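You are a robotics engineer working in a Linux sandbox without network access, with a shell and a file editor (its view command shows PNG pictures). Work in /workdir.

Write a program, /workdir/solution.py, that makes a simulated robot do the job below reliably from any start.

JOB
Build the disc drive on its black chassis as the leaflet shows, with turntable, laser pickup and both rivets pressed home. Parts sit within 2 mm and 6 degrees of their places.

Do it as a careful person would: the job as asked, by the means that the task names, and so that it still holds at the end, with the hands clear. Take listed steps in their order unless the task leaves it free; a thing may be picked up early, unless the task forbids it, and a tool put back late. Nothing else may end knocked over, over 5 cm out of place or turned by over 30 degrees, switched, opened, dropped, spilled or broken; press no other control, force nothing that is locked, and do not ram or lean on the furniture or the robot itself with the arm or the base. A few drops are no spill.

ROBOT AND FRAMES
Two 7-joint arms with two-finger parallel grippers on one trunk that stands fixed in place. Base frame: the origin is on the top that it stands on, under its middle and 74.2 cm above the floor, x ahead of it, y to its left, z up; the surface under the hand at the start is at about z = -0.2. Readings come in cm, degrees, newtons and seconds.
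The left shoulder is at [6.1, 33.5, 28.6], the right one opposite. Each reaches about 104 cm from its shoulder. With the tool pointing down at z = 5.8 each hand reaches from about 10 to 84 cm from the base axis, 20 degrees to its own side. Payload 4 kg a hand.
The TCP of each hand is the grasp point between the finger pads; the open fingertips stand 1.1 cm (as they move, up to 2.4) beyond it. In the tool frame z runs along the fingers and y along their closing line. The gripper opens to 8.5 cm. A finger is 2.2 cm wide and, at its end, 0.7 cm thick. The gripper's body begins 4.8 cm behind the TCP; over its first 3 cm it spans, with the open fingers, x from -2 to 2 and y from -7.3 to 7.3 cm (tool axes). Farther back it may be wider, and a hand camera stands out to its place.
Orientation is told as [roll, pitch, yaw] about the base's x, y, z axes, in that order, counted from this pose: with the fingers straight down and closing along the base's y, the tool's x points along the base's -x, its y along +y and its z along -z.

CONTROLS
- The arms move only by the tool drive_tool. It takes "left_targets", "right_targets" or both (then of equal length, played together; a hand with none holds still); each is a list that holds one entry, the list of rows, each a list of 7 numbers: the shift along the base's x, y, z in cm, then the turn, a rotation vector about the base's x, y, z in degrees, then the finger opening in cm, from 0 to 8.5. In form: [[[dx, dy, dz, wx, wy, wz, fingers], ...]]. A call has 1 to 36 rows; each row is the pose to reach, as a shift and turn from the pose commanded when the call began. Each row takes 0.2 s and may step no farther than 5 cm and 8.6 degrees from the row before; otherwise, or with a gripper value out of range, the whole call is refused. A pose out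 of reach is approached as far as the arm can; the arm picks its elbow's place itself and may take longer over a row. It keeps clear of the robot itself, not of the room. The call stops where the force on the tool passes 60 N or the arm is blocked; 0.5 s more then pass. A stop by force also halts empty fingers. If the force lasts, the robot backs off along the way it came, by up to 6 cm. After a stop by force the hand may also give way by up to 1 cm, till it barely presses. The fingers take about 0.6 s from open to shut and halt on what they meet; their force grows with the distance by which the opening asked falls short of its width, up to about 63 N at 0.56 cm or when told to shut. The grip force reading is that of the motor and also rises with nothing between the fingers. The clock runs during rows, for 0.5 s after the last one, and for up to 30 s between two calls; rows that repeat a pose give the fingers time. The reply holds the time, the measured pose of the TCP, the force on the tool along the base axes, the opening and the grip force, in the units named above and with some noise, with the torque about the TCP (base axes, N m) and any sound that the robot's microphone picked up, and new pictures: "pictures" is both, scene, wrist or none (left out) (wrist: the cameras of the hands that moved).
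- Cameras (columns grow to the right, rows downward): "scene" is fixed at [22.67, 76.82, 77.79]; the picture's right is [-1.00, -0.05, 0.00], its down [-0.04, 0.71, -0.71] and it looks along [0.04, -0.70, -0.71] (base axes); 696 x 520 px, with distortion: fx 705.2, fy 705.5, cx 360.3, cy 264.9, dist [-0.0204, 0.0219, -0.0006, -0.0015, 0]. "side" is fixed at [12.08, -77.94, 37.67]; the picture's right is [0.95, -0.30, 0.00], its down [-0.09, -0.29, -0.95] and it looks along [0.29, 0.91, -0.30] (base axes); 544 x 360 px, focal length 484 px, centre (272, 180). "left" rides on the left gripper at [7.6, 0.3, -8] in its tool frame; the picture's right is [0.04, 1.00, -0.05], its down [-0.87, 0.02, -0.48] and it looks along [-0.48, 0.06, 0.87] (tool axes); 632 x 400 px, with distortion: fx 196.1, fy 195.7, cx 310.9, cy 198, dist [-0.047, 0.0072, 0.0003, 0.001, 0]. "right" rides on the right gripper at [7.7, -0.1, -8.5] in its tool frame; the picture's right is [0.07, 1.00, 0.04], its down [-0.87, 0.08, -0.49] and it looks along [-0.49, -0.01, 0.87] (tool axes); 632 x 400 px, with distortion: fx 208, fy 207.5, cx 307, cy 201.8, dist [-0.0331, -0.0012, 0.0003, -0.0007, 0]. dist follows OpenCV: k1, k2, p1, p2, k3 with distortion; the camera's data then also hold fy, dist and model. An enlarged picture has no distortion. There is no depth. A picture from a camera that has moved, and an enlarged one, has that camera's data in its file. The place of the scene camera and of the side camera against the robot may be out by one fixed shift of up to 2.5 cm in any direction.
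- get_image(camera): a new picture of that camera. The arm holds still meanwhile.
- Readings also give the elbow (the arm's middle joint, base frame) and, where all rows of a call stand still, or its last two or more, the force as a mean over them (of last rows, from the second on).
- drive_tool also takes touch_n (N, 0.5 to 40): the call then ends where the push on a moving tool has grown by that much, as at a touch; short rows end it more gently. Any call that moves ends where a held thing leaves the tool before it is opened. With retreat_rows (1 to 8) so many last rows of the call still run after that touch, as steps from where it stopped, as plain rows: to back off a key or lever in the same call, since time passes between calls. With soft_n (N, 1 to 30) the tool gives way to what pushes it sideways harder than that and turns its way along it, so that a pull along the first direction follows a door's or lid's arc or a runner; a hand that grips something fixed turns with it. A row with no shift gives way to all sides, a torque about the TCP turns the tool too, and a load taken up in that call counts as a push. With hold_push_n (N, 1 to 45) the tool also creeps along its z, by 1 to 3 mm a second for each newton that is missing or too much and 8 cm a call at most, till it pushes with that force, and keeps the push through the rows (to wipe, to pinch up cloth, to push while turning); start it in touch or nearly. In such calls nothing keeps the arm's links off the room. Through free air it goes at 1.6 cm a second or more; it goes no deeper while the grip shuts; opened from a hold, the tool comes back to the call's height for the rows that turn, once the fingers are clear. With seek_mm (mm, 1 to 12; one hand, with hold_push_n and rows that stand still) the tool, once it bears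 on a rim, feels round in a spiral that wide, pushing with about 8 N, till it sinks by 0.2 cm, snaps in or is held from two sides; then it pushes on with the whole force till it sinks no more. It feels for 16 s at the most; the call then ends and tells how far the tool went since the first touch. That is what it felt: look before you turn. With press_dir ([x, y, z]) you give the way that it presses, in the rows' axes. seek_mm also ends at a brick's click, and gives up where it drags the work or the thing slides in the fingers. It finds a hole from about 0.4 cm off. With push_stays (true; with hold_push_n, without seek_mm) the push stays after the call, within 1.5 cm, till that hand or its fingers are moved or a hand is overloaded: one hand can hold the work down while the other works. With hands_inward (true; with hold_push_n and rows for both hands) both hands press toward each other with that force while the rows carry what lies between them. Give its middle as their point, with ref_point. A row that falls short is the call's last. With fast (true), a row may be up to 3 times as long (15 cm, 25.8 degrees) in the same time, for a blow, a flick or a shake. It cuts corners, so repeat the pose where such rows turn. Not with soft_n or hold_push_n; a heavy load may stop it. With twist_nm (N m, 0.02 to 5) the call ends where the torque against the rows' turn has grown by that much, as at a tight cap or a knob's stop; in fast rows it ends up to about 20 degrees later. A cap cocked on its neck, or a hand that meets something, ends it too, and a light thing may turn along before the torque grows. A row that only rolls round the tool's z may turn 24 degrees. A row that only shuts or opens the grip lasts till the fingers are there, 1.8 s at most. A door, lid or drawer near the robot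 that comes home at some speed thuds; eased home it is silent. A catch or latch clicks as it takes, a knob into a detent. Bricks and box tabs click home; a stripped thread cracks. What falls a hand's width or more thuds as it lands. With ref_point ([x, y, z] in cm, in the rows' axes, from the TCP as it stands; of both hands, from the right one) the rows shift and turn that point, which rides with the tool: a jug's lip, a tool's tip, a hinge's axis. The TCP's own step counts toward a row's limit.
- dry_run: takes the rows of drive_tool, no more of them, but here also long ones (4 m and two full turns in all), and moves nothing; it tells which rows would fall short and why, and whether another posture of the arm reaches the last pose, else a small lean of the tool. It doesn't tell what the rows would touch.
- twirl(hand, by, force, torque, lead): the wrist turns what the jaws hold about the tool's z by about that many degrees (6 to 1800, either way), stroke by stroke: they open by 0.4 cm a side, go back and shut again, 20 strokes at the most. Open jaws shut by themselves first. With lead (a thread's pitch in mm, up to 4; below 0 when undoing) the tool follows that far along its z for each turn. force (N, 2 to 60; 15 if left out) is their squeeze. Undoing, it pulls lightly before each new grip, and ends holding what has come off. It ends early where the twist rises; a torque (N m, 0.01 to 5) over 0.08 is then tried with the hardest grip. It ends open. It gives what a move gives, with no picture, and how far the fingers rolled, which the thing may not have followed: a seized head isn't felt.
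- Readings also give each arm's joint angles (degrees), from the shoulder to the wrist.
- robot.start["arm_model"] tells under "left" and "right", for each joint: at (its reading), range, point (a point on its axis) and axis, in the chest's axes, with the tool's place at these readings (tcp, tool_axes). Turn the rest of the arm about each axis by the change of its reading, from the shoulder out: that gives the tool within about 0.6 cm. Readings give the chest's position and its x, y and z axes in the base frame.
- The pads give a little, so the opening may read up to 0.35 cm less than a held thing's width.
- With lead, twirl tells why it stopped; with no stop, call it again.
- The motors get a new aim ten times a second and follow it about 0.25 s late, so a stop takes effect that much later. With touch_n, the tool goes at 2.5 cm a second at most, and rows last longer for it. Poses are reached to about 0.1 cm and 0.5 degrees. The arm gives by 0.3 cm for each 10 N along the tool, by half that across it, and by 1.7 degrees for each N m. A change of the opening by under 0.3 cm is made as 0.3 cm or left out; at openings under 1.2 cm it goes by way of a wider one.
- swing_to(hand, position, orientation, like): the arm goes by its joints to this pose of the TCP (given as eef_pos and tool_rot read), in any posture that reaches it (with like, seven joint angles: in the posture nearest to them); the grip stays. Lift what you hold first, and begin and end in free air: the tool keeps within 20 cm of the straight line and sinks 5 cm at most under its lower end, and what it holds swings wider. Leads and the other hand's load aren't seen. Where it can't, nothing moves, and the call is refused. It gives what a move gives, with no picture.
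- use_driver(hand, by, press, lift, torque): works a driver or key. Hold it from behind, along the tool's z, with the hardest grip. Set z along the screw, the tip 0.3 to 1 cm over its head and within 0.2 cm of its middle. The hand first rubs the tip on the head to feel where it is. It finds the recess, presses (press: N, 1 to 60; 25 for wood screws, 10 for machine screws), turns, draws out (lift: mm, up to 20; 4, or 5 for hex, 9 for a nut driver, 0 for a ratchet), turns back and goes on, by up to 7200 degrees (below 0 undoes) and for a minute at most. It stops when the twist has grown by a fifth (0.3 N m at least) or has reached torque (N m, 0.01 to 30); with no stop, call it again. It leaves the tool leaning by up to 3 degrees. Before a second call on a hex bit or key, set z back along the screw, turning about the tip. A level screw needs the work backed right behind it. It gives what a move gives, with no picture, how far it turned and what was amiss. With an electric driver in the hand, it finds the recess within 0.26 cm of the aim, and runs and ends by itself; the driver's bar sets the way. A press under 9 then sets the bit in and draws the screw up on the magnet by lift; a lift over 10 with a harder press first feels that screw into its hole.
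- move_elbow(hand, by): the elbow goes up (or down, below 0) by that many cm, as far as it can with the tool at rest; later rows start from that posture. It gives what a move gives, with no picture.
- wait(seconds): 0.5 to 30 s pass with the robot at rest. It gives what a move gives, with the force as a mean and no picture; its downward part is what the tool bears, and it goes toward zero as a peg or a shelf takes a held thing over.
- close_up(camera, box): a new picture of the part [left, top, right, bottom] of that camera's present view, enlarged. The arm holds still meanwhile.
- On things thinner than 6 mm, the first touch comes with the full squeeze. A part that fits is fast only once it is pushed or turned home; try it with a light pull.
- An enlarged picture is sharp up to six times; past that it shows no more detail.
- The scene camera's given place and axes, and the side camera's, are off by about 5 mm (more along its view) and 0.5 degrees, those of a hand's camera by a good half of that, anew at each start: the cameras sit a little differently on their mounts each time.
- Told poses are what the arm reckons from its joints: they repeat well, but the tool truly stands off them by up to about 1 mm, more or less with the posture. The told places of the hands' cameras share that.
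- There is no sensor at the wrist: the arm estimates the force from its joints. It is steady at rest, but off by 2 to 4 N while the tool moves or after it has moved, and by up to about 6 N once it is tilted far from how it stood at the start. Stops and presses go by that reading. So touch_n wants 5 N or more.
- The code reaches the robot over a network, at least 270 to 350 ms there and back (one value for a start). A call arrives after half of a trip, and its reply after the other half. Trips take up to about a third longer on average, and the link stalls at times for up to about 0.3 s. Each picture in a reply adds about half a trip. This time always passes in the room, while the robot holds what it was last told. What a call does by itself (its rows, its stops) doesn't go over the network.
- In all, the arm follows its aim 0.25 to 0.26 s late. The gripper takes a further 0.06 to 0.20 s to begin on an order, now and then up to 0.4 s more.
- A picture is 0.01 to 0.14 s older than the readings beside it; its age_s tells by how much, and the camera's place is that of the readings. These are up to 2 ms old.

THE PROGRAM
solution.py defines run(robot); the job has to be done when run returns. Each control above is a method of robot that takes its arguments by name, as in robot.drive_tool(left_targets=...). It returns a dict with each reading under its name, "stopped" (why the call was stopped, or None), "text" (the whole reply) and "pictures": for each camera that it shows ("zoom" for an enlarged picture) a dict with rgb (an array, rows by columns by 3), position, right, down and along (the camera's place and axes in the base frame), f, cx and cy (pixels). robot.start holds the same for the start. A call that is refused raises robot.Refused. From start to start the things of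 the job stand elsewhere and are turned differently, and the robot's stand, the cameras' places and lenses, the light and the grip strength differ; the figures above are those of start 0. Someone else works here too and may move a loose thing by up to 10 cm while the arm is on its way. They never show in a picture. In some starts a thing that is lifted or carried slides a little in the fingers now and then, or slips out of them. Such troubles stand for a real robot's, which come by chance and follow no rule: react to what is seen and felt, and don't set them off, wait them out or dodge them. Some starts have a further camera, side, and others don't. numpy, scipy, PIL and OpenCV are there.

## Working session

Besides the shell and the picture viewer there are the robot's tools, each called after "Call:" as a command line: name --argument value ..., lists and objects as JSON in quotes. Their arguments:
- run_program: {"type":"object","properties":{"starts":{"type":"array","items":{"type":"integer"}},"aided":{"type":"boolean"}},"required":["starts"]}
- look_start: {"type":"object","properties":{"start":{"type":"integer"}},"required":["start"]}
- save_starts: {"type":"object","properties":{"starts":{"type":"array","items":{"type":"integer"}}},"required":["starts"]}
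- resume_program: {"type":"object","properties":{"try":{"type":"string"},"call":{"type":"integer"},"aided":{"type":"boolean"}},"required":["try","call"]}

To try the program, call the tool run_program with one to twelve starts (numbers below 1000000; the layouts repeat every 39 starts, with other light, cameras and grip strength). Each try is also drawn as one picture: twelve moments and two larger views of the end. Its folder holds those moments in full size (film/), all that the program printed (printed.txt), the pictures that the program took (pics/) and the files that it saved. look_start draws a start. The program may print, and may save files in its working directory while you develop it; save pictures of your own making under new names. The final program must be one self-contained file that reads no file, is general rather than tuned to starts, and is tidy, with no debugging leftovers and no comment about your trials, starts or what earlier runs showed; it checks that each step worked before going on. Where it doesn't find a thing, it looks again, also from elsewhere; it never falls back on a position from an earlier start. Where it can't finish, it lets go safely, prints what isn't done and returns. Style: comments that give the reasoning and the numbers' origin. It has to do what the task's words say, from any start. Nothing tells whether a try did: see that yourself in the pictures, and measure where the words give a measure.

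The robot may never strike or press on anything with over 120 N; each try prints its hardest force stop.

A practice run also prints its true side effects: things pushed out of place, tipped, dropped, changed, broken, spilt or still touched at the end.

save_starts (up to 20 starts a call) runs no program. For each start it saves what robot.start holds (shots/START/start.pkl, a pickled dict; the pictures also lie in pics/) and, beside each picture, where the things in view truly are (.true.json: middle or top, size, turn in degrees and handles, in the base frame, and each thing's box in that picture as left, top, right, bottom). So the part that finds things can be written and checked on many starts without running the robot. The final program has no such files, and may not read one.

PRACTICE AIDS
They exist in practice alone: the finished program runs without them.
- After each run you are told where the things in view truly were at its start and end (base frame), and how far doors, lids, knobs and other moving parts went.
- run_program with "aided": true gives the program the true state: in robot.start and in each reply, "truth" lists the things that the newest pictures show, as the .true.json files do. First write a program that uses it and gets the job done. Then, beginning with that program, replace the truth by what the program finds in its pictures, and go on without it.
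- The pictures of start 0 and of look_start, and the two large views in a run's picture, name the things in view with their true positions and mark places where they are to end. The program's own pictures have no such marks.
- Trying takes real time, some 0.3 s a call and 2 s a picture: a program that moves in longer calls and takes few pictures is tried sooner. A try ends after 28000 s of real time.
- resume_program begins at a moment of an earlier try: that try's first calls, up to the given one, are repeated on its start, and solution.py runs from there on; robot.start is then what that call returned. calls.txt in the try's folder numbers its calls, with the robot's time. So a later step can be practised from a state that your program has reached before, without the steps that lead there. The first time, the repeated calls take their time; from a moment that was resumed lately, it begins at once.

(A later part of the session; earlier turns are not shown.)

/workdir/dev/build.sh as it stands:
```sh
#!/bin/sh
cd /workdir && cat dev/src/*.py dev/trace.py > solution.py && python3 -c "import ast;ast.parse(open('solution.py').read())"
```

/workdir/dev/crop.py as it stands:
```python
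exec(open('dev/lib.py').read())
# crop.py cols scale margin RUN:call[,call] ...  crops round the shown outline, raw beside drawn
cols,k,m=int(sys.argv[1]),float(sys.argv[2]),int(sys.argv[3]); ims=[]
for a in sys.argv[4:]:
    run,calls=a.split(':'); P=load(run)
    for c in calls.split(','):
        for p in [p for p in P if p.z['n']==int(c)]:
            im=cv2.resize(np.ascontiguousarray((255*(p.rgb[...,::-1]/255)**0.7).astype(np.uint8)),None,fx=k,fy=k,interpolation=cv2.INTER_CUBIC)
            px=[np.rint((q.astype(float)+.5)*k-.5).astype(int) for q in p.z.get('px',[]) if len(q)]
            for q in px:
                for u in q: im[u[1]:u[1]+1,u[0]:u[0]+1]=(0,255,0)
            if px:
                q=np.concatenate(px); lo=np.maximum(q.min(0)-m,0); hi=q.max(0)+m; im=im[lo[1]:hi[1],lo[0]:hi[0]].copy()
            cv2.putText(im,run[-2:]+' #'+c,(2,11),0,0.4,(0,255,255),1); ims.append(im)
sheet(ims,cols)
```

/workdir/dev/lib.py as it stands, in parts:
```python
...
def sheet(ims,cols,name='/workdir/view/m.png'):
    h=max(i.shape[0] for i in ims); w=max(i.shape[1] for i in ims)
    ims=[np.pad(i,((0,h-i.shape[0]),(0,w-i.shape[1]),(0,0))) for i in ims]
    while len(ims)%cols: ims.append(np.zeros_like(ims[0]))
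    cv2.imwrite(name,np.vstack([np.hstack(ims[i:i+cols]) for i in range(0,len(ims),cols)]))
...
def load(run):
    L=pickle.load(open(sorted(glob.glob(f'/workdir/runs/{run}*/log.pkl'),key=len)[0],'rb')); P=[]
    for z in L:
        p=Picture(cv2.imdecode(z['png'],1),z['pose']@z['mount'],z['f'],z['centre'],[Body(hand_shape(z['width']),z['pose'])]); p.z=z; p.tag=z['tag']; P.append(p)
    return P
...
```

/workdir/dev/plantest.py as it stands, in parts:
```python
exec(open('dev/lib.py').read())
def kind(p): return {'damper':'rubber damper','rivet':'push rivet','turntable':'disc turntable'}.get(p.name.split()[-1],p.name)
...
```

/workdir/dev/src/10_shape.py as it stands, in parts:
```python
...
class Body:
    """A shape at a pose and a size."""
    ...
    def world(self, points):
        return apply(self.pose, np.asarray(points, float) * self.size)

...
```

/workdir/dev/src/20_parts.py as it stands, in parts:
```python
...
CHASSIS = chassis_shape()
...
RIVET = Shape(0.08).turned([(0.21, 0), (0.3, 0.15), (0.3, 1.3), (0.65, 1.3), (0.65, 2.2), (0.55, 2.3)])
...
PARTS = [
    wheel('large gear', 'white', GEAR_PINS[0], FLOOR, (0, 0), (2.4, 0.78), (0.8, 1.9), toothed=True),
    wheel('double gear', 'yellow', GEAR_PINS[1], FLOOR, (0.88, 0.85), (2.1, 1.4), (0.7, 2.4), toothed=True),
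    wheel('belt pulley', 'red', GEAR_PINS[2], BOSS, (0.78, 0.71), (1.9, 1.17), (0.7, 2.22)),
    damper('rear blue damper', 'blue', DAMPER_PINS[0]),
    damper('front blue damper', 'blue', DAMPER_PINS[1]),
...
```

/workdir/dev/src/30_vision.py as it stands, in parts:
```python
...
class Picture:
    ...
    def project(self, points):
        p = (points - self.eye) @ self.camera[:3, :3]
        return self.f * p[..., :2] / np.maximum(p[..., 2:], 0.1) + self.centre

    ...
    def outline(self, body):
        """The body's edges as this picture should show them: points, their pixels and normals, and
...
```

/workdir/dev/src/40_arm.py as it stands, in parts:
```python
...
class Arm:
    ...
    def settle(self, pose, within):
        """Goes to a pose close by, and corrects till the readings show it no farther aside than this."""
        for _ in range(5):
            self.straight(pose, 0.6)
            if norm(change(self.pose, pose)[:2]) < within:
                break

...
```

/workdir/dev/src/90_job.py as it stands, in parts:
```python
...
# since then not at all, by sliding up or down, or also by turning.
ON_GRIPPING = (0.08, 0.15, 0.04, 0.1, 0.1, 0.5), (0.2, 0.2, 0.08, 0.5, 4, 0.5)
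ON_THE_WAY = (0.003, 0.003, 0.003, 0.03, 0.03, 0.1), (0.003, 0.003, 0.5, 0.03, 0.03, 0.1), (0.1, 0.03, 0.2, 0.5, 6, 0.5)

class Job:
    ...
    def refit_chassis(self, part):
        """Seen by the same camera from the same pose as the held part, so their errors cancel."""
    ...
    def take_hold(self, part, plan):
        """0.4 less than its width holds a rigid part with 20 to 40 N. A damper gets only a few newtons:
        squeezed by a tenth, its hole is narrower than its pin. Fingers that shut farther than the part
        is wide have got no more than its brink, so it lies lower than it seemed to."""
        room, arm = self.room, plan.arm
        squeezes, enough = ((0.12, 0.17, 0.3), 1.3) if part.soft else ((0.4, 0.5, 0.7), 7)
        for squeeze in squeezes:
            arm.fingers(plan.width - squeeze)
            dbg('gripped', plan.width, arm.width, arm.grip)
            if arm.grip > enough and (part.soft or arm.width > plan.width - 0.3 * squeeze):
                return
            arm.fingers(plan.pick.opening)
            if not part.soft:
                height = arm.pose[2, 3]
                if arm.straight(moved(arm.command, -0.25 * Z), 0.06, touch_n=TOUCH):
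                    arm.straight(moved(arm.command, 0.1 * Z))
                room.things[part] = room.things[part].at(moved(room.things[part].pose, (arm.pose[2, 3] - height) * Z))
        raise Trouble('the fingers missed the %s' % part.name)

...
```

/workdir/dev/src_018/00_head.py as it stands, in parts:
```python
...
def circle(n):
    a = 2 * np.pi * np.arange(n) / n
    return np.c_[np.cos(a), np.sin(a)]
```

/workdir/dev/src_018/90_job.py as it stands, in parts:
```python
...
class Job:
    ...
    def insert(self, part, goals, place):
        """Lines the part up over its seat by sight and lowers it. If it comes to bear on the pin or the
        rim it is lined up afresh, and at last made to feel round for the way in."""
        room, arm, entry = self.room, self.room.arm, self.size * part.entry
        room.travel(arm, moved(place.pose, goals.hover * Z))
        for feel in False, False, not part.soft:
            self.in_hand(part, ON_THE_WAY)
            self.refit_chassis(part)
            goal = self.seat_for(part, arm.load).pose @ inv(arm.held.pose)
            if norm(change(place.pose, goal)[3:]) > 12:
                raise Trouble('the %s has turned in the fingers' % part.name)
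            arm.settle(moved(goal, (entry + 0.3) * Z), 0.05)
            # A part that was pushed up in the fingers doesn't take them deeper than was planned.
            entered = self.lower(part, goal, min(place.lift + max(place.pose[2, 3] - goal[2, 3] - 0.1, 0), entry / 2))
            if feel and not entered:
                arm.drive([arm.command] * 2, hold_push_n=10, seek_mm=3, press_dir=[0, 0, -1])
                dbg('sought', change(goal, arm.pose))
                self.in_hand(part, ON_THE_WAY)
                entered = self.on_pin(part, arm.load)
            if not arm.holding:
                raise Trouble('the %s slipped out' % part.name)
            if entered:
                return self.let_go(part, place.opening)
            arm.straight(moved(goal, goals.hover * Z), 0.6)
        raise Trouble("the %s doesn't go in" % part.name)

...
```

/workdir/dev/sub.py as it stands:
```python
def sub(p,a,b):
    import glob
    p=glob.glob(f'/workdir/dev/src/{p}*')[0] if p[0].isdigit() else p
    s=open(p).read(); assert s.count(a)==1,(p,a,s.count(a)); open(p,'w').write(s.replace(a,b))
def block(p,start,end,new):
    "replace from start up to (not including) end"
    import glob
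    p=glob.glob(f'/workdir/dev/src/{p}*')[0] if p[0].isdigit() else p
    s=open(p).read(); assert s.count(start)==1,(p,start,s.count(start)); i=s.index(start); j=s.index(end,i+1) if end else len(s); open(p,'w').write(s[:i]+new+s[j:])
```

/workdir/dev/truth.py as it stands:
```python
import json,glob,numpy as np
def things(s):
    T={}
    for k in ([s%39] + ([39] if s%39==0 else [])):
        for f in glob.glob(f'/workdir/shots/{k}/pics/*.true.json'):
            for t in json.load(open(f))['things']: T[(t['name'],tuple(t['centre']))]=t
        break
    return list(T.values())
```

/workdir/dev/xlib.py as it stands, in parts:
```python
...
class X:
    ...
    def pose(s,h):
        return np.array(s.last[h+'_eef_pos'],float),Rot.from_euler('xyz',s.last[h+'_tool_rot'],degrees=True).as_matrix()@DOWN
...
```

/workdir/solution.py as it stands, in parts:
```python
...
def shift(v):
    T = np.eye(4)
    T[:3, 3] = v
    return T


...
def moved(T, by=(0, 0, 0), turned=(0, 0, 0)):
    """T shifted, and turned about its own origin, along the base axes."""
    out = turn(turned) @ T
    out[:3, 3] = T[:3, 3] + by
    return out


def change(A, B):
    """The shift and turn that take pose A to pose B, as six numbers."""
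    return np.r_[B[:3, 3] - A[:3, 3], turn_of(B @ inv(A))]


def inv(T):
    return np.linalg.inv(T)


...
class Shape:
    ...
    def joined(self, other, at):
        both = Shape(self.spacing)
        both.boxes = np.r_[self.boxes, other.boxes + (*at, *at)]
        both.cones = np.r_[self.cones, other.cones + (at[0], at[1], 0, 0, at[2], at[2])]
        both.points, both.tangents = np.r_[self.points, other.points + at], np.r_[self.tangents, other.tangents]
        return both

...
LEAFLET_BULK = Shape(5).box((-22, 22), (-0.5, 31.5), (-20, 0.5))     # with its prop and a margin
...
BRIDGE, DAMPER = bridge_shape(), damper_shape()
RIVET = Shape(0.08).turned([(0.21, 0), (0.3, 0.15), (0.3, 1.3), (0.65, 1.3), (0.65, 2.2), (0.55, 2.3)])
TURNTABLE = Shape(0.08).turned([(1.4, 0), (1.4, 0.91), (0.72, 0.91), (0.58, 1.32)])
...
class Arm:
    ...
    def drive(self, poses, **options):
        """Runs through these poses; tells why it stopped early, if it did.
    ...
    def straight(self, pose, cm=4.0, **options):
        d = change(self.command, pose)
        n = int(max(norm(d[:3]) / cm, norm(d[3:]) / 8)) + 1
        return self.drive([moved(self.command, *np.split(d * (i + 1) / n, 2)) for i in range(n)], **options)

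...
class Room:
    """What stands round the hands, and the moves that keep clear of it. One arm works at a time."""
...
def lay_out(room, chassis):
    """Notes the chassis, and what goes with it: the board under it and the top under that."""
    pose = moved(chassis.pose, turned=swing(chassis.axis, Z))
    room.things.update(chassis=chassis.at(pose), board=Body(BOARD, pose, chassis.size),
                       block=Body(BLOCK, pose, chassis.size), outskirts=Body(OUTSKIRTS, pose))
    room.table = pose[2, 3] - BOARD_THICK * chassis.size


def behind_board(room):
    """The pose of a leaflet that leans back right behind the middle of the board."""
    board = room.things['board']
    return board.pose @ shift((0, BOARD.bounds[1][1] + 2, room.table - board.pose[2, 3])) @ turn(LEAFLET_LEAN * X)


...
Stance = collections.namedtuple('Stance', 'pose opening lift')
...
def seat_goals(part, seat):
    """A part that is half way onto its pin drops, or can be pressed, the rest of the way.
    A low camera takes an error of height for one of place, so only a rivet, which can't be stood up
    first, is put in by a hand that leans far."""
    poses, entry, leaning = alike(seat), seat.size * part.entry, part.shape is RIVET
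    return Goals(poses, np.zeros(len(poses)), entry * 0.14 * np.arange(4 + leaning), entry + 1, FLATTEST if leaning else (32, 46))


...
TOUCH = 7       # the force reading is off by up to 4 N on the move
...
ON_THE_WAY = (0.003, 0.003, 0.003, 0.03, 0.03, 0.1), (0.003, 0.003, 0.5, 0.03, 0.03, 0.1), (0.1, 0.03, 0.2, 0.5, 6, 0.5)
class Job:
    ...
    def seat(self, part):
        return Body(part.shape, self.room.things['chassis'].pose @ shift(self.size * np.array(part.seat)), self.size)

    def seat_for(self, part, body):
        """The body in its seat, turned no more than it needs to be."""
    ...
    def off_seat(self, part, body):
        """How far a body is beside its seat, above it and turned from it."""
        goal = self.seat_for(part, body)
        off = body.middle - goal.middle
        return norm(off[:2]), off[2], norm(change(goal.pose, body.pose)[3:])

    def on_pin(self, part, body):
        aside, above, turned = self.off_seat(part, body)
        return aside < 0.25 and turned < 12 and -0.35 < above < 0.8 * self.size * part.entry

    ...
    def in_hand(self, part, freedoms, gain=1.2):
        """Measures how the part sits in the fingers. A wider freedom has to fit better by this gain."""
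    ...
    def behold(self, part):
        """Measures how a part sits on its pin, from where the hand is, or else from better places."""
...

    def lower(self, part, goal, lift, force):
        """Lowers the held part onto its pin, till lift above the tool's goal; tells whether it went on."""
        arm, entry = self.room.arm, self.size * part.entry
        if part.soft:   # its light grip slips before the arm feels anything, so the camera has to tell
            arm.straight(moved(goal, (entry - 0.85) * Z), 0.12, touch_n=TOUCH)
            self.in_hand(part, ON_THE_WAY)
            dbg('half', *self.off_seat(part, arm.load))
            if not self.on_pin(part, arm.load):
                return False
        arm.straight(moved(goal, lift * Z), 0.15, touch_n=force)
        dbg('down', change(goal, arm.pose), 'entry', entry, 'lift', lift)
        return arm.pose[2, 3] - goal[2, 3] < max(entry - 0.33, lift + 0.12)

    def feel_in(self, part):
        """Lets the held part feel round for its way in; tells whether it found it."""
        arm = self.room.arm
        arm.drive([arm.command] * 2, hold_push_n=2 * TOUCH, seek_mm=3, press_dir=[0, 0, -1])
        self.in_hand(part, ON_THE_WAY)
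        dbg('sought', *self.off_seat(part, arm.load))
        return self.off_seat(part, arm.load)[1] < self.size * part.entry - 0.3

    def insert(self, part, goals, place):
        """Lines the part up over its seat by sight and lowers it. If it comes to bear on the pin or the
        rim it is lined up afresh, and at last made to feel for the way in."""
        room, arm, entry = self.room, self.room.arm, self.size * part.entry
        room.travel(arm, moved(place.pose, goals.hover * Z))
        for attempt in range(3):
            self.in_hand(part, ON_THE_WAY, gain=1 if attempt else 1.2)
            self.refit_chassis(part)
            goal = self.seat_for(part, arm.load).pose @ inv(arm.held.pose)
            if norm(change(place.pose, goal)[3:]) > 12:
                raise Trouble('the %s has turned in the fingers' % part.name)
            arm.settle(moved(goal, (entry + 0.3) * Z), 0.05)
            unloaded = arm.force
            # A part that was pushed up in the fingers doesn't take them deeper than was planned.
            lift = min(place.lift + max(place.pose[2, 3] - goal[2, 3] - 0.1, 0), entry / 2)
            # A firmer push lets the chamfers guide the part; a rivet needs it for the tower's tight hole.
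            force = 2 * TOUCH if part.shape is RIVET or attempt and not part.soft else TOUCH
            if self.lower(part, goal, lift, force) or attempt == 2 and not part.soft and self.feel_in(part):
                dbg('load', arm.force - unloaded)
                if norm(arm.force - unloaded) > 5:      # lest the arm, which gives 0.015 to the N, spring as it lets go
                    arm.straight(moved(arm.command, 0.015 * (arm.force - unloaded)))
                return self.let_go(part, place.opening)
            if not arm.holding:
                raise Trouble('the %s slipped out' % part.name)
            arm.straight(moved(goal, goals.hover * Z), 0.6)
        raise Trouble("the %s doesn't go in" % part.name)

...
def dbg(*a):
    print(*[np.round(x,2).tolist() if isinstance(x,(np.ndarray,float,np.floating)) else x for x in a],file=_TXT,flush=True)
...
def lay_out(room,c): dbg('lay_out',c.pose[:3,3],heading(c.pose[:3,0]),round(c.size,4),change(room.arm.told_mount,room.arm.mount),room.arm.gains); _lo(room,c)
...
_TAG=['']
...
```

Call:
resume_program --try "019_start122" --call 394

```text
start 122: the program ran to its end; ended at 702 s after 6 calls; force stops 0; side effects: the hand isn't clear of drive bridge; picture: runs/021_start122/film.png
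truly, at the start (base frame, cm): rubber damper middle [21.3, 16.1, 0.9], turned 12.0 degrees; rubber damper middle [29.1, 20.2, 0.9], turned -173.0 degrees; rubber damper middle [25.5, 15.2, 0.9], turned 67.0 degrees; rubber damper middle [32.2, 25.8, 0.0], turned -141.0 degrees; motor frame middle [35.0, -24.7, 1.1], turned -108.0 degrees; large gear middle [44.1, 21.4, 1.1], turned -73.0 degrees; double gear middle [41.0, 16.9, 1.4], turned 175.0 degrees; belt pulley middle [17.3, -5.9, 1.3], turned 85.0 degrees; clamp bridge middle [20.0, -20.5, 0.7], turned 176.0 degrees; disc clamper middle [41.2, 8.9, 1.2], turned -106.0 degrees; laser pickup middle [25.2, -27.6, 0.9], turned 178.0 degrees; disc turntable middle [28.8, -33.8, 0.0], turned 150.0 degrees; push rivet middle [29.9, 12.8, 0.8], turned 174.0 degrees; push rivet middle [12.9, -16.4, 0.4], turned 73.0 degrees; drive chassis middle [30.5, -3.1, 3.1], turned -94.0 degrees; disc drive leaflet middle [55.5, -9.3, 12.2], turned -93.0 degrees
truly, at the end (base frame, cm): rubber damper middle [28.7, -1.2, 2.0], turned 98.0 degrees; rubber damper middle [32.5, -1.5, 2.0], turned -109.0 degrees; rubber damper middle [28.1, -10.0, 2.0], turned 59.0 degrees; rubber damper middle [31.9, -10.3, 2.0], turned -140.0 degrees; motor frame middle [30.3, -5.8, 3.5], turned -94.0 degrees; large gear middle [27.7, 3.0, 2.3], turned -66.0 degrees; double gear middle [30.7, 4.0, 2.5], turned 176.0 degrees; belt pulley middle [33.1, 2.6, 3.2], turned 87.0 degrees; clamp bridge middle [30.5, -3.1, 5.9], turned -94.0 degrees; disc clamper middle [30.4, -3.2, 6.0], turned -29.0 degrees; laser pickup middle [30.2, -7.3, 4.2], turned -94.0 degrees; push rivet middle [35.0, -2.9, 6.2], turned -114.0 degrees; push rivet middle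 [12.9, -16.4, 0.4], turned 73.0 degrees; drive chassis middle [30.5, -3.1, 3.1], turned -94.0 degrees; teal job board middle [29.5, -3.0, 0.6], turned -94.0 degrees; disc drive leaflet middle [55.5, -9.3, 12.2], turned -93.0 degrees
[34.62 -1.62  7.93] [-4.4  2.   7.5] 1.22 21.4
[34.6  -1.63  8.01] [-3.8  1.5  0.1] 2.24 0.0
[34.5  -1.64  8.69] [-2.5  0.4 -0.1] 2.24 0.1
```

```bash
cd /workdir && python3 -c "
import cv2,numpy as np
cv2.imwrite('view/m.png',cv2.resize(np.vstack([cv2.imread('runs/%s/x.png'%r) for r in('020_start136','021_start122')]),None,fx=.75,fy=.75))"
```

```text
(no output)
```

View /workdir/view/m.png

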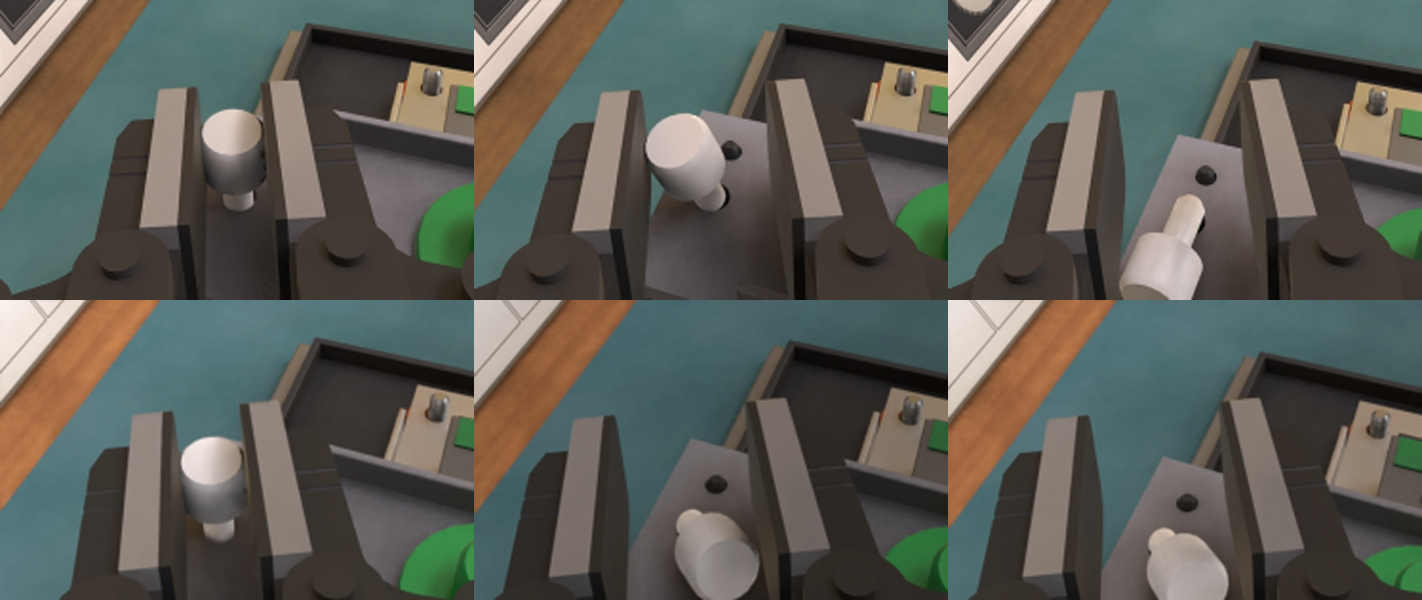

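```bash
cd /workdir; cat > dev/rivaim.py <<'E'
exec(open('dev/lib.py').read())
ims=[]
for a in sys.argv[2:]:
    run,calls=a.split(':'); P=load(run); calls=list(map(int,calls.split(',')))
    for i,p in enumerate(P):
        if 'rivet:refit' in p.tag and any(abs(p.z['n']-c)<=9 for c in calls):
            q=P[i-1]; ch=Body(CHASSIS,*p.z['bodies'][0]); rv=Body(RIVET,*q.z['bodies'][0])
            hole=np.array((PARTS[-2] if 'rear' in p.tag else PARTS[-1]).seat)+(0,0,1.3); k=4
            im=cv2.resize((255*(q.rgb[...,::-1]/255)**0.6).astype(np.uint8),None,fx=k,fy=k,interpolation=cv2.INTER_CUBIC)
            ring=q.project(ch.world(hole+np.c_[0.335*circle(24),[0]*24])); q.blockers=[]; px=q.outline(rv)[1]
            for pts,c in((ring,(0,255,255)),(px,(255,0,255))):
                for u in np.rint((pts+.5)*k-.5).astype(int): im[u[1]:u[1]+2,u[0]:u[0]+2]=c
            m=((np.r_[ring,px].min(0)+np.r_[ring,px].max(0))/2*k).astype(int); im=np.pad(im,((300,300),(300,300),(0,0)))[m[1]+300-200:m[1]+300+200,m[0]+300-110:m[0]+300+110].copy()
            cv2.putText(im,'%s #%d'%(run[-3:],p.z['n']),(2,11),0,0.4,(0,255,255),1); ims.append(im)
sheet(ims,int(sys.argv[1]))
E
python3 dev/rivaim.py 7 019_start136:358,457 019_start122:392,482,907 019_start98:450,476,697 019_start131:364 019_start117:335,400 019_start118:365,430
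```

```text
(no output)
```

View /workdir/view/m.png

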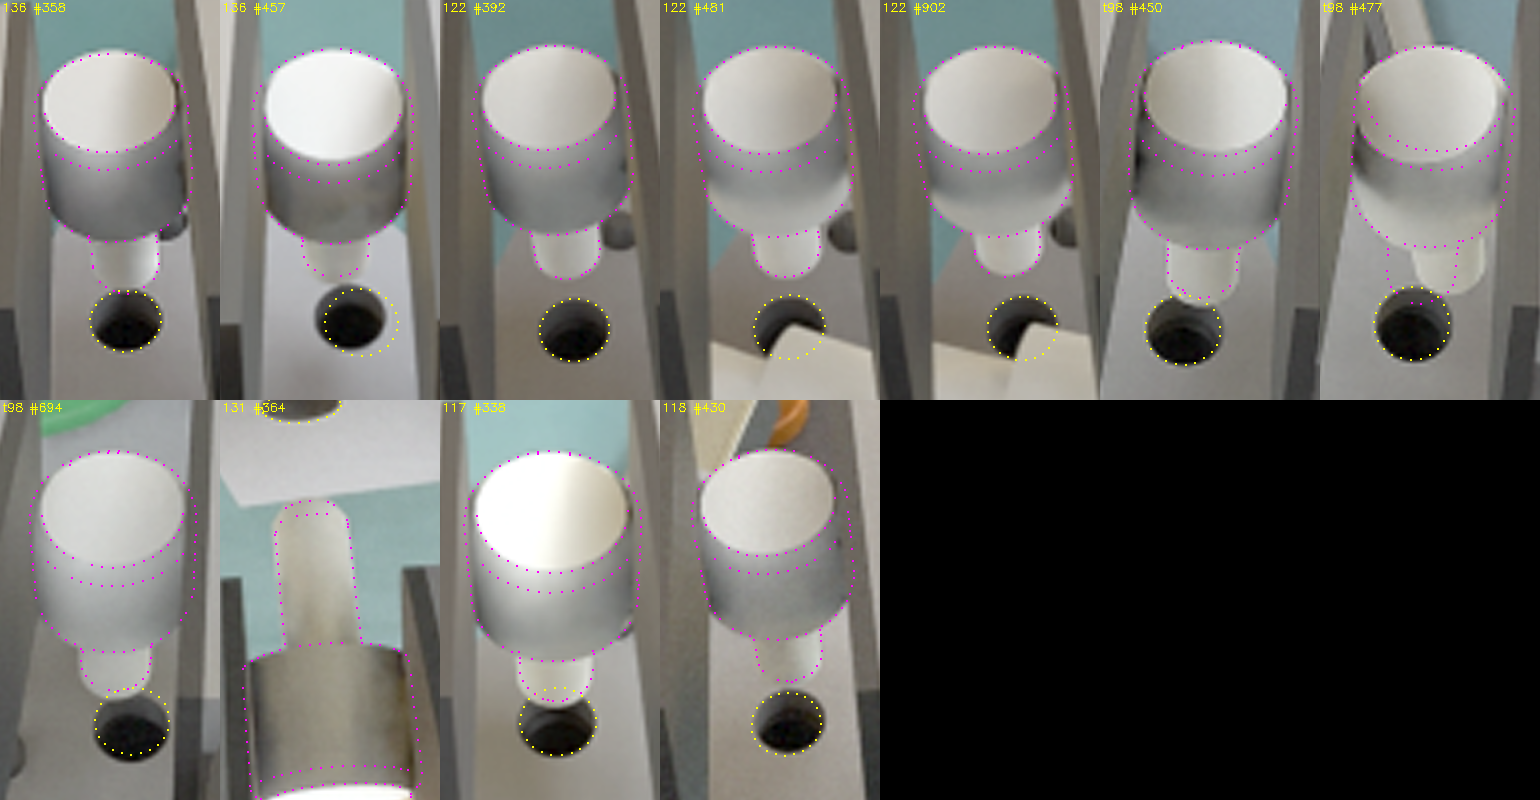

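```bash
cd /workdir && cat > /tmp/e.py <<'E'
exec(open('dev/sub.py').read())
sub('20','(0.65, 2.2), (0.55, 2.3)])','(0.65, 2.24), (0.59, 2.3)])')
block('90','    def lower(','    def feel_in','''    def lower(self, part, goal, lift, sway):
        """Lowers the held part onto its pin, till lift above the tool's goal; tells whether it went on.

        The fits are closer than the arm is true, and a part sticks on its chamfer rather than slide down
        it. So over the first 0.6 the tool sways, along the petals of a flower.
        """
        arm, entry = self.room.arm, self.size * part.entry
        t = np.linspace(0, 1, 36)
        path = sway * np.sin(8 * np.pi * t)[:, None] * circle(36)
        stop = sway and arm.drive([moved(goal, step) for step in np.c_[path, np.maximum(entry + 0.1 - 0.7 * t, lift)]], touch_n=TOUCH)
        dbg('swayed', change(goal, arm.pose))
        if sway:    # it may have given way in the fingers before the arm felt anything, so the camera has to tell
            self.in_hand(part, ON_THE_WAY, gain=1.05)
            dbg('half', *self.off_seat(part, arm.load))
            if not self.on_pin(part, arm.load):
                return False
        arm.straight(moved(goal, lift * Z), 0.15, touch_n=TOUCH)
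        dbg('down', change(goal, arm.pose), 'entry', entry, 'lift', lift)
        return arm.pose[2, 3] - goal[2, 3] < max(entry - 0.33, lift + 0.12)

''')
block('90','            # A firmer push lets','                dbg(\'load\'','''            sway = 0.15 if attempt or part.shape in (RIVET, DAMPER) else 0
            if self.lower(part, goal, lift, sway) or attempt == 2 and not part.soft and self.feel_in(part):
''')
sub('90','hold_push_n=2 * TOUCH, seek_mm=3','hold_push_n=10, seek_mm=3')
E
python3 /tmp/e.py; cat > dev/resume.py <<'E'
# resume.py EXPERIMENT.py RUN:call ... : solution.py that restores the room at those moments and calls experiment(job, part)
exec(open('dev/lib.py').read())
import re
S={}
for a in sys.argv[2:]:
    run,call=a.split(':'); call=int(call); L=[z for z in pickle.load(open(f'runs/{run}/log.pkl','rb'))]; txt=open(f'runs/{run}/log.txt',errors='ignore').read()
    clock=[float(l.split()[1]) for l in open(f'runs/{run}/calls.txt') if l.split() and l.split()[0]==str(call)][0]
    B=[z for z in L if z['n']<=call]; ch=[z for z in B if 'refit' in z['tag']][-1]['bodies'][0]
    h=[z for z in B if 'in_hand' in z['tag']][-1]; sides={}; gains={}; side=None
    for l in txt.split('\n'):
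        m=re.match(r'  #(\d+) \S+ ([lr]) ',l)
        if m: side=m.group(2); n=int(m.group(1)); 
        if m and n<=call: act=side
        if l.startswith('lay_out'): gains[side]=eval(l[l.rindex('['):])
    S[clock]=dict(ch=ch[0].tolist(),size=float(ch[1]),held=(inv(h['pose'])@h['bodies'][0][0]).tolist(),part=B[-1]['tag'].split(':')[0],side=act,gains=gains,mounts={z['side'][0]:z['mount'].tolist() for z in L})
os.system('sh dev/build.sh')
open('solution.py','a').write('\n_S=%r\n'%S+open(sys.argv[1]).read()+'''
def _run(robot):
    s=_S[min(_S,key=lambda c:abs(c-robot.start['clock']))]; room=Room(robot)
    for a in room.arms:
        a.mount=np.array(s['mounts'][a.side[0]]); a.gains=np.array(s['gains'][a.side[0]]); a.opening=a.width
    arm=room.arm=room.arms[s['side']=='l']; lay_out(room,Body(CHASSIS,np.array(s['ch']),s['size']))
    room.things['leaflet']=Body(LEAFLET_BULK,behind_board(room)@shift((5,0,0)))
    job=Job(room); part=[p for p in PARTS if p.name==s['part']][0]; _TAG[0]=part.name
    for p in PARTS[:PARTS.index(part)]:
        job.survey.loose.remove(p); room.things[p]=job.seat(p)
        if p.shape is BRIDGE: room.things['chassis']=Body(CHASSIS.joined(room.things.pop(p).shape,p.seat),room.things['chassis'].pose,s['size'])
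    if arm.holding: arm.held=Body(part.shape,np.array(s['held']),s['size']); arm.opening=s['size']*1.6-0.12 if part.soft else arm.width-0.4
    experiment(job,part)
''')
E
cat > dev/x_ins.py <<'E'
def experiment(job,part):
    arm=job.room.arm; goals=seat_goals(part,job.seat(part)); dbg('== rivet x 0' if part.shape is RIVET else '== x x 0')
    goal=job.seat_for(part,arm.load).pose@inv(arm.held.pose)
    try: job.insert(part,goals,Stance(goal,arm.width+1,0.55 if part.shape is RIVET else 0)); job.behold(part)
    except Trouble as t: dbg('TROUBLE',t)
E
for a in 136:457 122:392 98:450 98:694 131:364 ; do dev/lg 019_start${a%:*} | grep -a "^  #$((${a#*:}-2)) " | cut -c1-90; done; dev/seg 019_start121 'front orange damper 0' 'front orange damper 1' 250;  dev/seg 019_start98 'rear blue damper 0' 'rear blue damper 1' 250 | tail -9 | head -3
```

```text
  #455 800/1008s l move_ 1 {'by': 15.34154938474336} [31.12 -12.32 9.86] [-0.1 72 45.2] F 
  #390 692/900s r move_ 1 {'by': 3.208617302210378} [34.62 -1.66 9.32] [1.2 77.9 114.3] F 
  #448 736/935s l move_ 1 {'by': 11.696374648583216} [39.2 1.89 9.51] [-0.7 78 -116.9] F [
  #692 1304/1720s r drive 7  [27.75 4.74 9.56] [-0.4 72.1 160.8] F [-0.2 -0.3 1.5] w 1.3 2
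  #362 645/839s l move_ 1 {'by': 4.413541434586861} [36.47 -7.17 10.41] [0 -36.1 72.8] F [
== front orange damper 0
i(0.79 0.97 74.13) i(0.78 0.94 184.95) lies [26.51 16.19 0.7] 0 0.85
plan True 3.11 right 0 0.04 0.0 #196
before grip 0.78 0.95 114.51 [0 -0.01 0 -0.01 0 0]
  #201 r [26.49 16.19 2.71] [0.2 -0.2 126.7] F [0.5 -0.5 0.3] w 2.56 0.1  
gripped 1.51 1.4 2.4
h(0.43 [-0.02 0.04 0 00) h(0.43 [-0.03 0.06 -0.03 -0.28-0.27) h(0.39 [0 0 0 00) h(0.4 [0 0 0.01 00) h(0.41 [-0.05 0.1 -0.12 0.240.11)   #209 r [30.87 -7.3 5.84] [0 -0.1 123.1] F [1.7 0.2 0.9] w 1.4 2.6 TOUCH 
h(0.39 [0 0 0 00) h(0.4 [0 0 0.03 00) h(0.43 [-0.04 0.07 -0.08 -0.03-0.13) half 0.02 1.95 0.06 #209
h(0.4 [0 0 0 00) h(0.4 [0 0 0.02 00) h(0.42 [-0.04 0.08 -0.09 0.12-0.07)   #215 r [30.89 -7.29 5.83] [0.2 0.2 122.6] F [-0.9 -1.1 1.6] w 1.4 2.7 TOUCH 
h(0.41 [0 0 0 00) h(0.43 [0 0 -0.01 00) h(0.43 [-0.01 0.03 -0.06 0.16-0.06) half 0.01 1.83 0.3 #215
h(0.42 [0 0 0 00) h(0.42 [0 0 -0.01 00) h(0.42 [-0.02 0.05 -0.06 0.550.18)   #222 r [30.87 -7.34 5.77] [-0.1 0.6 123.1] F [1 0 0.9] w 1.48 5.8 TOUCH 
h(0.35 [0 0 0 00) h(0.43 [0 0 -0.05 00) h(0.51 [0.02 -0.03 0.12 4.413.06) half 0.1 1.87 5.3 #222
TROUBLE the front orange damper doesn't go in #224
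  #227 r [30.01 17.67 2.78] [0.5 6 126.5] F [0.2 -0.2 0] w 1.48 5.5  
gripped 1.62 1.55 4.9
h(0.46 [-0.04 0.07 0.02 -0.01-0.01) h(0.46 [-0.04 0.07 0.02 -0.28-0.28) h(0.51 [0 0 0 00) h(0.51 [0 0 0.01 00) h(0.52 [-0.02 0 0.01 -0.280.6)   #127 r [36.53 5.5 5.84] [0 0.2 -160.2] F [0.6 0.5 0.9] w 1.55 5 TOUCH 
h(0.39 [0 0 0 00.01) h(0.43 [0 0 -0.04 00) h(0.52 [-0.05 -0.02 0.02 -1.283.63) half 0.04 2.05 3.71 #127
```

```bash
cd /workdir && python3 dev/crop.py 5 4 30 019_start121:203,206,210 019_start98:124,128; for r in runs/019_*; do echo $(basename $r | cut -c10-) $(awk '/^==/{d=/damper/} d&&/^gripped/{printf "%+.0f/%s ",100*($3-$2),$4} d&&/^half/&&$3>1.7{printf "X "}' $r/log.txt); done
```

```text
117 -8/2.5 -4/0.2 -13/1.4 -8/1.9 -8/2.1
118 -8/5.1 -4/1.7 -4/1.8 -4/2.5
121 -7/1.8 -11/2.8 -11/2.3 -11/2.4 X X X -7/1.8
122 +0/2.3 +0/2.9 +0/6.2 -3/2.5
124 -3/4.0 -3/6.0 -3/3.6 +0/4.7
125 -3/3.6 -3/5.2 -3/2.3 -3/6.0
130 -2/1.7 -6/3.6 -6/4.6 -6/3.9
131 -4/4.3 -4/5.6 -4/4.9 -4/5.7
136 -4/7.4 X -4/4.4 -4/3.7 -4/2.8
147 -7/5.2 -7/2.1 X -1/2.8 -7/1.9 -7/1.2 -7/5.3 -7/1.0 -7/5.2 -1/2.5
87 +1/3.3 +1/3.4 +1/3.2 +1/3.4
98 -7/4.9 X X X -7/1.2 -7/3.9 -7/4.1 -7/2.8 -7/3.3 X X X -7/3.5 X X
```

View /workdir/view/m.png

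```text
read_image /workdir/view/m.png failed: ret.returncode=1, ret.stderr=b'convert: the picture is 9680x1372 pixels; each side may be at most 4096\n'
```

```bash
cd /workdir && python3 dev/crop.py 4 4 25 019_start121:203,210 019_start98:128 && python3 -c "
import cv2; print(cv2.imread('view/m.png').shape)"
```

```text
(274, 944, 3)
```

View /workdir/view/m.png

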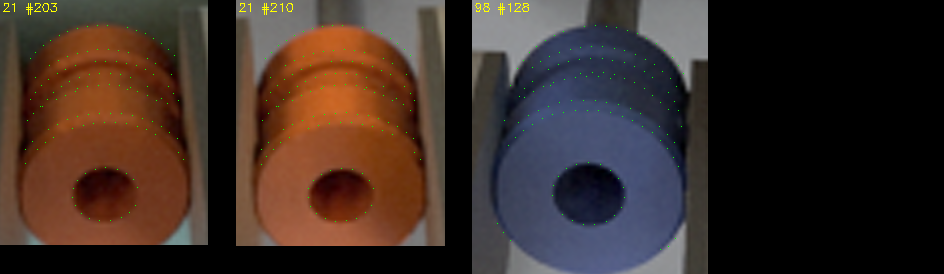

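```bash
cd /workdir && cat > /tmp/e.py <<'E'
exec(open('dev/sub.py').read())
sub('90','((0.12, 0.17, 0.3), 1.3)','((0.08, 0.12, 0.17, 0.3), 1.3)')
sub('90','''(0.2, 0.2, 0.08, 0.5, 4, 0.5)''','''(0.2, 0.2, 0.08, 1, 4, 0.5)''')
sub('90','''(0.1, 0.03, 0.2, 0.5, 6, 0.5)''','''(0.1, 0.05, 0.2, 1.5, 6, 0.5)''')
E
python3 /tmp/e.py; cat > dev/x_ins.py <<'E'
def experiment(job,part):
    arm=job.room.arm; goals=seat_goals(part,job.seat(part)); dbg('== rivet x 0' if part.shape is RIVET else '== x x 0')
    job.in_hand(part,ON_THE_WAY,1.05); dbg('contact',*job.off_seat(part,arm.load)); arm.straight(moved(arm.pose,1.4*Z),0.5)
    entry=job.size*part.entry
    for off in (0,0),(0.1,0),(0,0.1),(-0.1,0),(0,-0.1),(0.18,0),(0,0.18):
        job.in_hand(part,ON_THE_WAY,1.05); job.refit_chassis(part)
        goal=moved(job.seat_for(part,arm.load).pose@inv(arm.held.pose),(*off,0)); dbg('OFFSET',off)
        arm.settle(moved(goal,(entry+0.3)*Z),0.05); dbg('RESULT',job.lower(part,goal,0.6,0.15),arm.force)
        arm.straight(moved(goal,goals.hover*Z),0.6)
E
python3 dev/resume.py dev/x_ins.py 019_start136:360 019_start122:394
```

```text
(no output)
```

Call:
resume_program --try "019_start136" --call 360

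```text
start 136: the program ran to its end; ended at 723 s after 64 calls; force stops 0; side effects: drive rivet1 is still touched; picture: runs/022_start136/film.png
truly, at the start (base frame, cm): rubber damper middle [32.7, 2.8, 1.1], turned -10.0 degrees; rubber damper middle [29.3, 16.6, 0.3], turned -53.0 degrees; rubber damper middle [37.7, 16.6, 0.3], turned 22.0 degrees; rubber damper middle [22.7, 9.4, 1.1], turned -165.0 degrees; motor frame middle [41.4, -32.1, 1.3], turned 24.0 degrees; large gear middle [38.6, 10.8, 1.4], turned 103.0 degrees; double gear middle [45.9, -17.8, 1.6], turned -13.0 degrees; belt pulley middle [42.8, 0.1, 1.5], turned -98.0 degrees; clamp bridge middle [24.1, -33.4, 1.0], turned 3.0 degrees; disc clamper middle [21.1, -18.8, 1.4], turned 131.0 degrees; laser pickup middle [32.7, -29.6, 1.2], turned -62.0 degrees; disc turntable middle [28.5, -42.5, 0.7], turned 159.0 degrees; push rivet middle [18.4, -12.6, 0.2], turned -70.0 degrees; push rivet middle [16.5, 2.0, 0.2], turned 89.0 degrees; disc drive leaflet middle [60.8, -14.0, 13.3], turned -91.0 degrees; green signal plug middle [38.9, -58.6, 0.2], turned 87.0 degrees
truly, at the end (base frame, cm): rubber damper middle [32.9, -12.0, 2.3], turned -17.0 degrees; rubber damper middle [36.7, -12.0, 2.3], turned 34.0 degrees; rubber damper middle [36.7, -20.9, 2.3], turned 22.0 degrees; rubber damper middle [32.8, -20.8, 2.3], turned -165.0 degrees; motor frame middle [34.8, -16.4, 3.8], turned -91.0 degrees; large gear middle [31.6, -7.7, 2.5], turned 117.0 degrees; double gear middle [34.5, -6.6, 2.8], turned -14.0 degrees; belt pulley middle [37.1, -7.7, 3.5], turned -95.0 degrees; clamp bridge middle [34.8, -13.7, 6.2], turned 89.0 degrees; disc clamper middle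 [34.8, -13.7, 6.4], turned 67.0 degrees; laser pickup middle [34.8, -17.9, 4.5], turned -91.0 degrees; disc turntable middle [34.8, -13.7, 4.6], turned -117.0 degrees; push rivet middle [18.4, -12.6, 0.2], turned -70.0 degrees; push rivet middle [39.8, -13.3, 8.3], turned -61.0 degrees; drive chassis middle [34.8, -13.7, 3.4], turned -91.0 degrees; teal job board middle [33.8, -13.7, 0.9], turned -91.0 degrees
```

Call:
resume_program --try "019_start122" --call 394

```text
start 122: the program ran to its end; ended at 809 s after 67 calls; force stops 0; side effects: drive rivet0 is still touched; picture: runs/023_start122/film.png
truly, at the start (base frame, cm): rubber damper middle [21.3, 16.1, 0.9], turned 12.0 degrees; rubber damper middle [29.1, 20.2, 0.9], turned -173.0 degrees; rubber damper middle [25.5, 15.2, 0.9], turned 67.0 degrees; rubber damper middle [32.2, 25.8, 0.0], turned -141.0 degrees; motor frame middle [35.0, -24.7, 1.1], turned -108.0 degrees; large gear middle [44.1, 21.4, 1.1], turned -73.0 degrees; double gear middle [41.0, 16.9, 1.4], turned 175.0 degrees; belt pulley middle [17.3, -5.9, 1.3], turned 85.0 degrees; clamp bridge middle [20.0, -20.5, 0.7], turned 176.0 degrees; disc clamper middle [41.2, 8.9, 1.2], turned -106.0 degrees; laser pickup middle [25.2, -27.6, 0.9], turned 178.0 degrees; disc turntable middle [28.8, -33.8, 0.0], turned 150.0 degrees; push rivet middle [29.9, 12.8, 0.8], turned 174.0 degrees; push rivet middle [12.9, -16.4, 0.4], turned 73.0 degrees; drive chassis middle [30.5, -3.1, 3.1], turned -94.0 degrees; disc drive leaflet middle [55.5, -9.3, 12.2], turned -93.0 degrees
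truly, at the end (base frame, cm): rubber damper middle [28.7, -1.2, 2.0], turned 98.0 degrees; rubber damper middle [31.9, -10.3, 2.0], turned -140.0 degrees; motor frame middle [30.3, -5.8, 3.5], turned -94.0 degrees; large gear middle [27.7, 3.0, 2.3], turned -66.0 degrees; double gear middle [30.7, 4.0, 2.5], turned 176.0 degrees; belt pulley middle [33.1, 2.6, 3.2], turned 87.0 degrees; clamp bridge middle [30.5, -3.1, 5.9], turned -94.0 degrees; disc clamper middle [30.6, -3.1, 6.0], turned -13.0 degrees; laser pickup middle [30.2, -7.3, 4.2], turned -94.0 degrees; push rivet middle [35.4, -3.1, 8.0], turned -98.0 degrees; push rivet middle [12.9, -16.4, 0.4], turned 73.0 degrees; drive chassis middle [30.5, -3.1, 3.1], turned -94.0 degrees; teal job board middle [29.5, -3.0, 0.6], turned -94.0 degrees; disc drive leaflet middle [55.5, -9.3, 12.2], turned -93.0 degrees; polishing cloth middle [22.7, 51.5, 0.8], its own corners [[19.9, 63.3, -0.6], [23.5, 54.7, -0.6], [34.9, 40.8, -0.6], [15.0, 47.4, -0.6]], 35% lying open
```

```bash
cd /workdir; for r in 022_start136 023_start122; do dev/lg $r | awk '/^in hand/{h=h" "$3"("$6" "$7" "$8" "$9" "$10")"; next} /^(contact|half|OFFSET)/{print $0,h; h=""} /^swayed/{printf "sw %s ",$4} /^down/{printf "d%s ",$4} /TOUCH/{printf "TOUCH "} /^RESULT/{print}' | cut -c1-170; done
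```

```text
contact 0.05 0.78 0.13  0.5([0 0 0 0.01 0) 0.5([0 0 0 0.01 0) 0.52([0 -0.01 -0.2 5.52 2.96)
OFFSET (0 0)  0.54([0 0 0 0 0) 0.53([0 0 -0.01 0.01 0) 0.51([0.01 -0.02 -0.19 5.1 2.29)
sw 0.81 half 0.15 0.68 1.7  0.5([0 0 0 0.01 0) 0.51([0 0 0 0.01 0) 0.55([0.01 -0.07 -0.14 1.59 1.23)
d0.81 RESULT True [-0.5 -1.7 8]
OFFSET (0.1 0)  0.6([0 0 0 -0.01 0) 0.6([0 0 -0.01 0 0) 0.54([0.01 -0.05 -0.15 3.43 1.72)
sw 0.76 half 0.13 0.77 0.29  0.63([0 0 0 0 0) 0.63([0 0 0 0 0) 0.55([0 -0.05 -0.14 3.65 2.14)
d0.72 RESULT True [1.3 -1.3 6.8]
OFFSET (0 0.1)  0.59([0 0 0 -0.01 0) 0.6([0 0 -0.01 0 0) 0.59([0.02 -0.08 -0.04 -1.47 -0.02)
TOUCH sw 0.98 half 0.2 0.99 0.48  0.57([0 0 0 -0.01 0) 0.58([0 0 -0.01 0 0) 0.56([0.01 -0.03 -0.11 3.16 1.47)
TOUCH d0.99 RESULT False [-0.7 0 2.8]
OFFSET (-0.1 0)  0.53([0 0 0 0 0) 0.53([0 0 0 0 0) 0.55([0 -0.04 -0.12 3.2 1.96)
TOUCH sw 0.98 half 0.1 1.01 0.61  0.57([0 0 0 -0.01 0) 0.57([0 0 -0.01 -0.01 0) 0.54([0.03 -0.06 -0.14 3.24 1.18)
RESULT False [-1.7 -1.3 3.8]
OFFSET (0 -0.1)  0.55([0 0 0 0 0) 0.54([0 0 0 0 0) 0.53([0.01 -0.05 -0.1 2.12 1.18)
sw 0.7 half 0.05 0.72 0.35  0.57([0 0 0 0 0) 0.57([0 0 0 0 0) 0.55([0.02 -0.05 -0.13 3.38 1.24)
d0.65 RESULT True [-1.7 0.7 7.9]
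OFFSET (0.18 0)  0.56([0 0 0 0 0) 0.56([0 0 0 0 0) 0.55([0.01 -0.05 -0.12 3.26 1.42)
sw 0.75 half 0.15 0.76 0.16  0.59([0 0 0 -0.01 0) 0.6([0 0 0 -0.01 0) 0.55([0.02 -0.04 -0.12 3.4 1.28)
d0.7 RESULT True [-0.4 0 6.2]
OFFSET (0 0.18)  0.56([0 0 0 0 0) 0.56([0 0 0 0 0) 0.55([0.01 -0.06 -0.13 3.22 1.72)
TOUCH sw 1.02 half 0.23 1.03 0.13  0.58([0 0 0 0 0) 0.58([0 0 0 0 0) 0.55([0.01 -0.05 -0.12 3.34 1.46)
RESULT False [-1.5 -1 6.6]
contact 0.08 0.69 8.35  0.45([0 0 0 0.01 0) 0.46([0 0 -0.02 0.01 0) 0.53([-0.08 0.09 -0.16 7.72 3.94)
OFFSET (0 0)  0.51([0 0 0 0 0) 0.52([0 0 0 0 0) 0.54([0.02 -0.01 -0.05 0.66 0.28)
sw 0.76 half 0.04 0.74 0.65  0.51([0 0 0 0 0) 0.51([0 0 0 0 0) 0.55([0.02 -0.03 -0.02 -0.34 -0.09)
d0.75 RESULT True [-2.7 1 7.1]
OFFSET (0.1 0)  0.57([0 0 0 0 0) 0.57([0 0 0 0 0) 0.55([0.04 -0.09 0 -3.1 -1.35)
sw 0.79 half 0.06 0.78 0.12  0.55([0 0 0 0 0) 0.56([0 0 0 0 0) 0.53([0.02 -0.03 0 -1.12 -0.85)
d0.78 RESULT True [-6.5 1.5 7.9]
OFFSET (0 0.1)  0.55([0 0 0 0 0) 0.56([0 0 0 0 0) 0.53([0.01 0 -0.01 0.41 -0.45)
sw 0.79 half 0.07 0.82 0.36  0.55([0 0 0 0 0) 0.55([0 0 0 0 0) 0.54([0.02 -0.01 -0.01 0.07 -0.86)
d0.76 RESULT True [-3.7 -0.3 5.7]
OFFSET (-0.1 0)  0.57([0 0 0 0 0) 0.56([0 0 0 0 0) 0.57([0.01 -0.01 -0.01 0.12 -0.39)
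sw 0.8 half 0.09 0.79 0.35  0.55([0 0 0 0 0) 0.56([0 0 0 0 0) 0.54([0.03 -0.02 -0.02 0.02 -0.88)
d0.76 RESULT True [-3.3 0.9 5.8]
OFFSET (0 -0.1)  0.56([0 0 0 0 0) 0.56([0 0 0 0 0) 0.55([0.02 0 -0.01 0.13 -0.58)
sw 0.77 half 0.1 0.75 0.1  0.55([0 0 0 0 0) 0.55([0 0 0 0 0) 0.54([0.01 0.01 0 0.32 -0.65)
d0.77 RESULT True [-2.9 1.2 5.2]
OFFSET (0.18 0)  0.57([0 0 0 0 0) 0.57([0 0 0 0 0) 0.58([0.06 -0.11 0.03 -4.79 -2.51)
TOUCH sw 0.81 half 0.07 0.82 0.26  0.56([0 0 0 0 0) 0.55([0 0 0 0 0) 0.54([0.02 0 -0.01 0.19 -0.62)
TOUCH d0.82 RESULT True [-3.1 -0.9 0.5]
OFFSET (0 0.18)  0.57([0 0 0 0 0) 0.56([0 0 0 0 0) 0.54([0.01 -0.01 -0.01 0.09 -0.44)
sw 0.79 half 0.09 0.79 0.17  0.57([0 0 0 0 0) 0.56([0 0 0 0 0) 0.54([0.01 -0.02 0 -0.83 -0.49)
d0.79 RESULT True [-3.6 -2.1 4.7]
```

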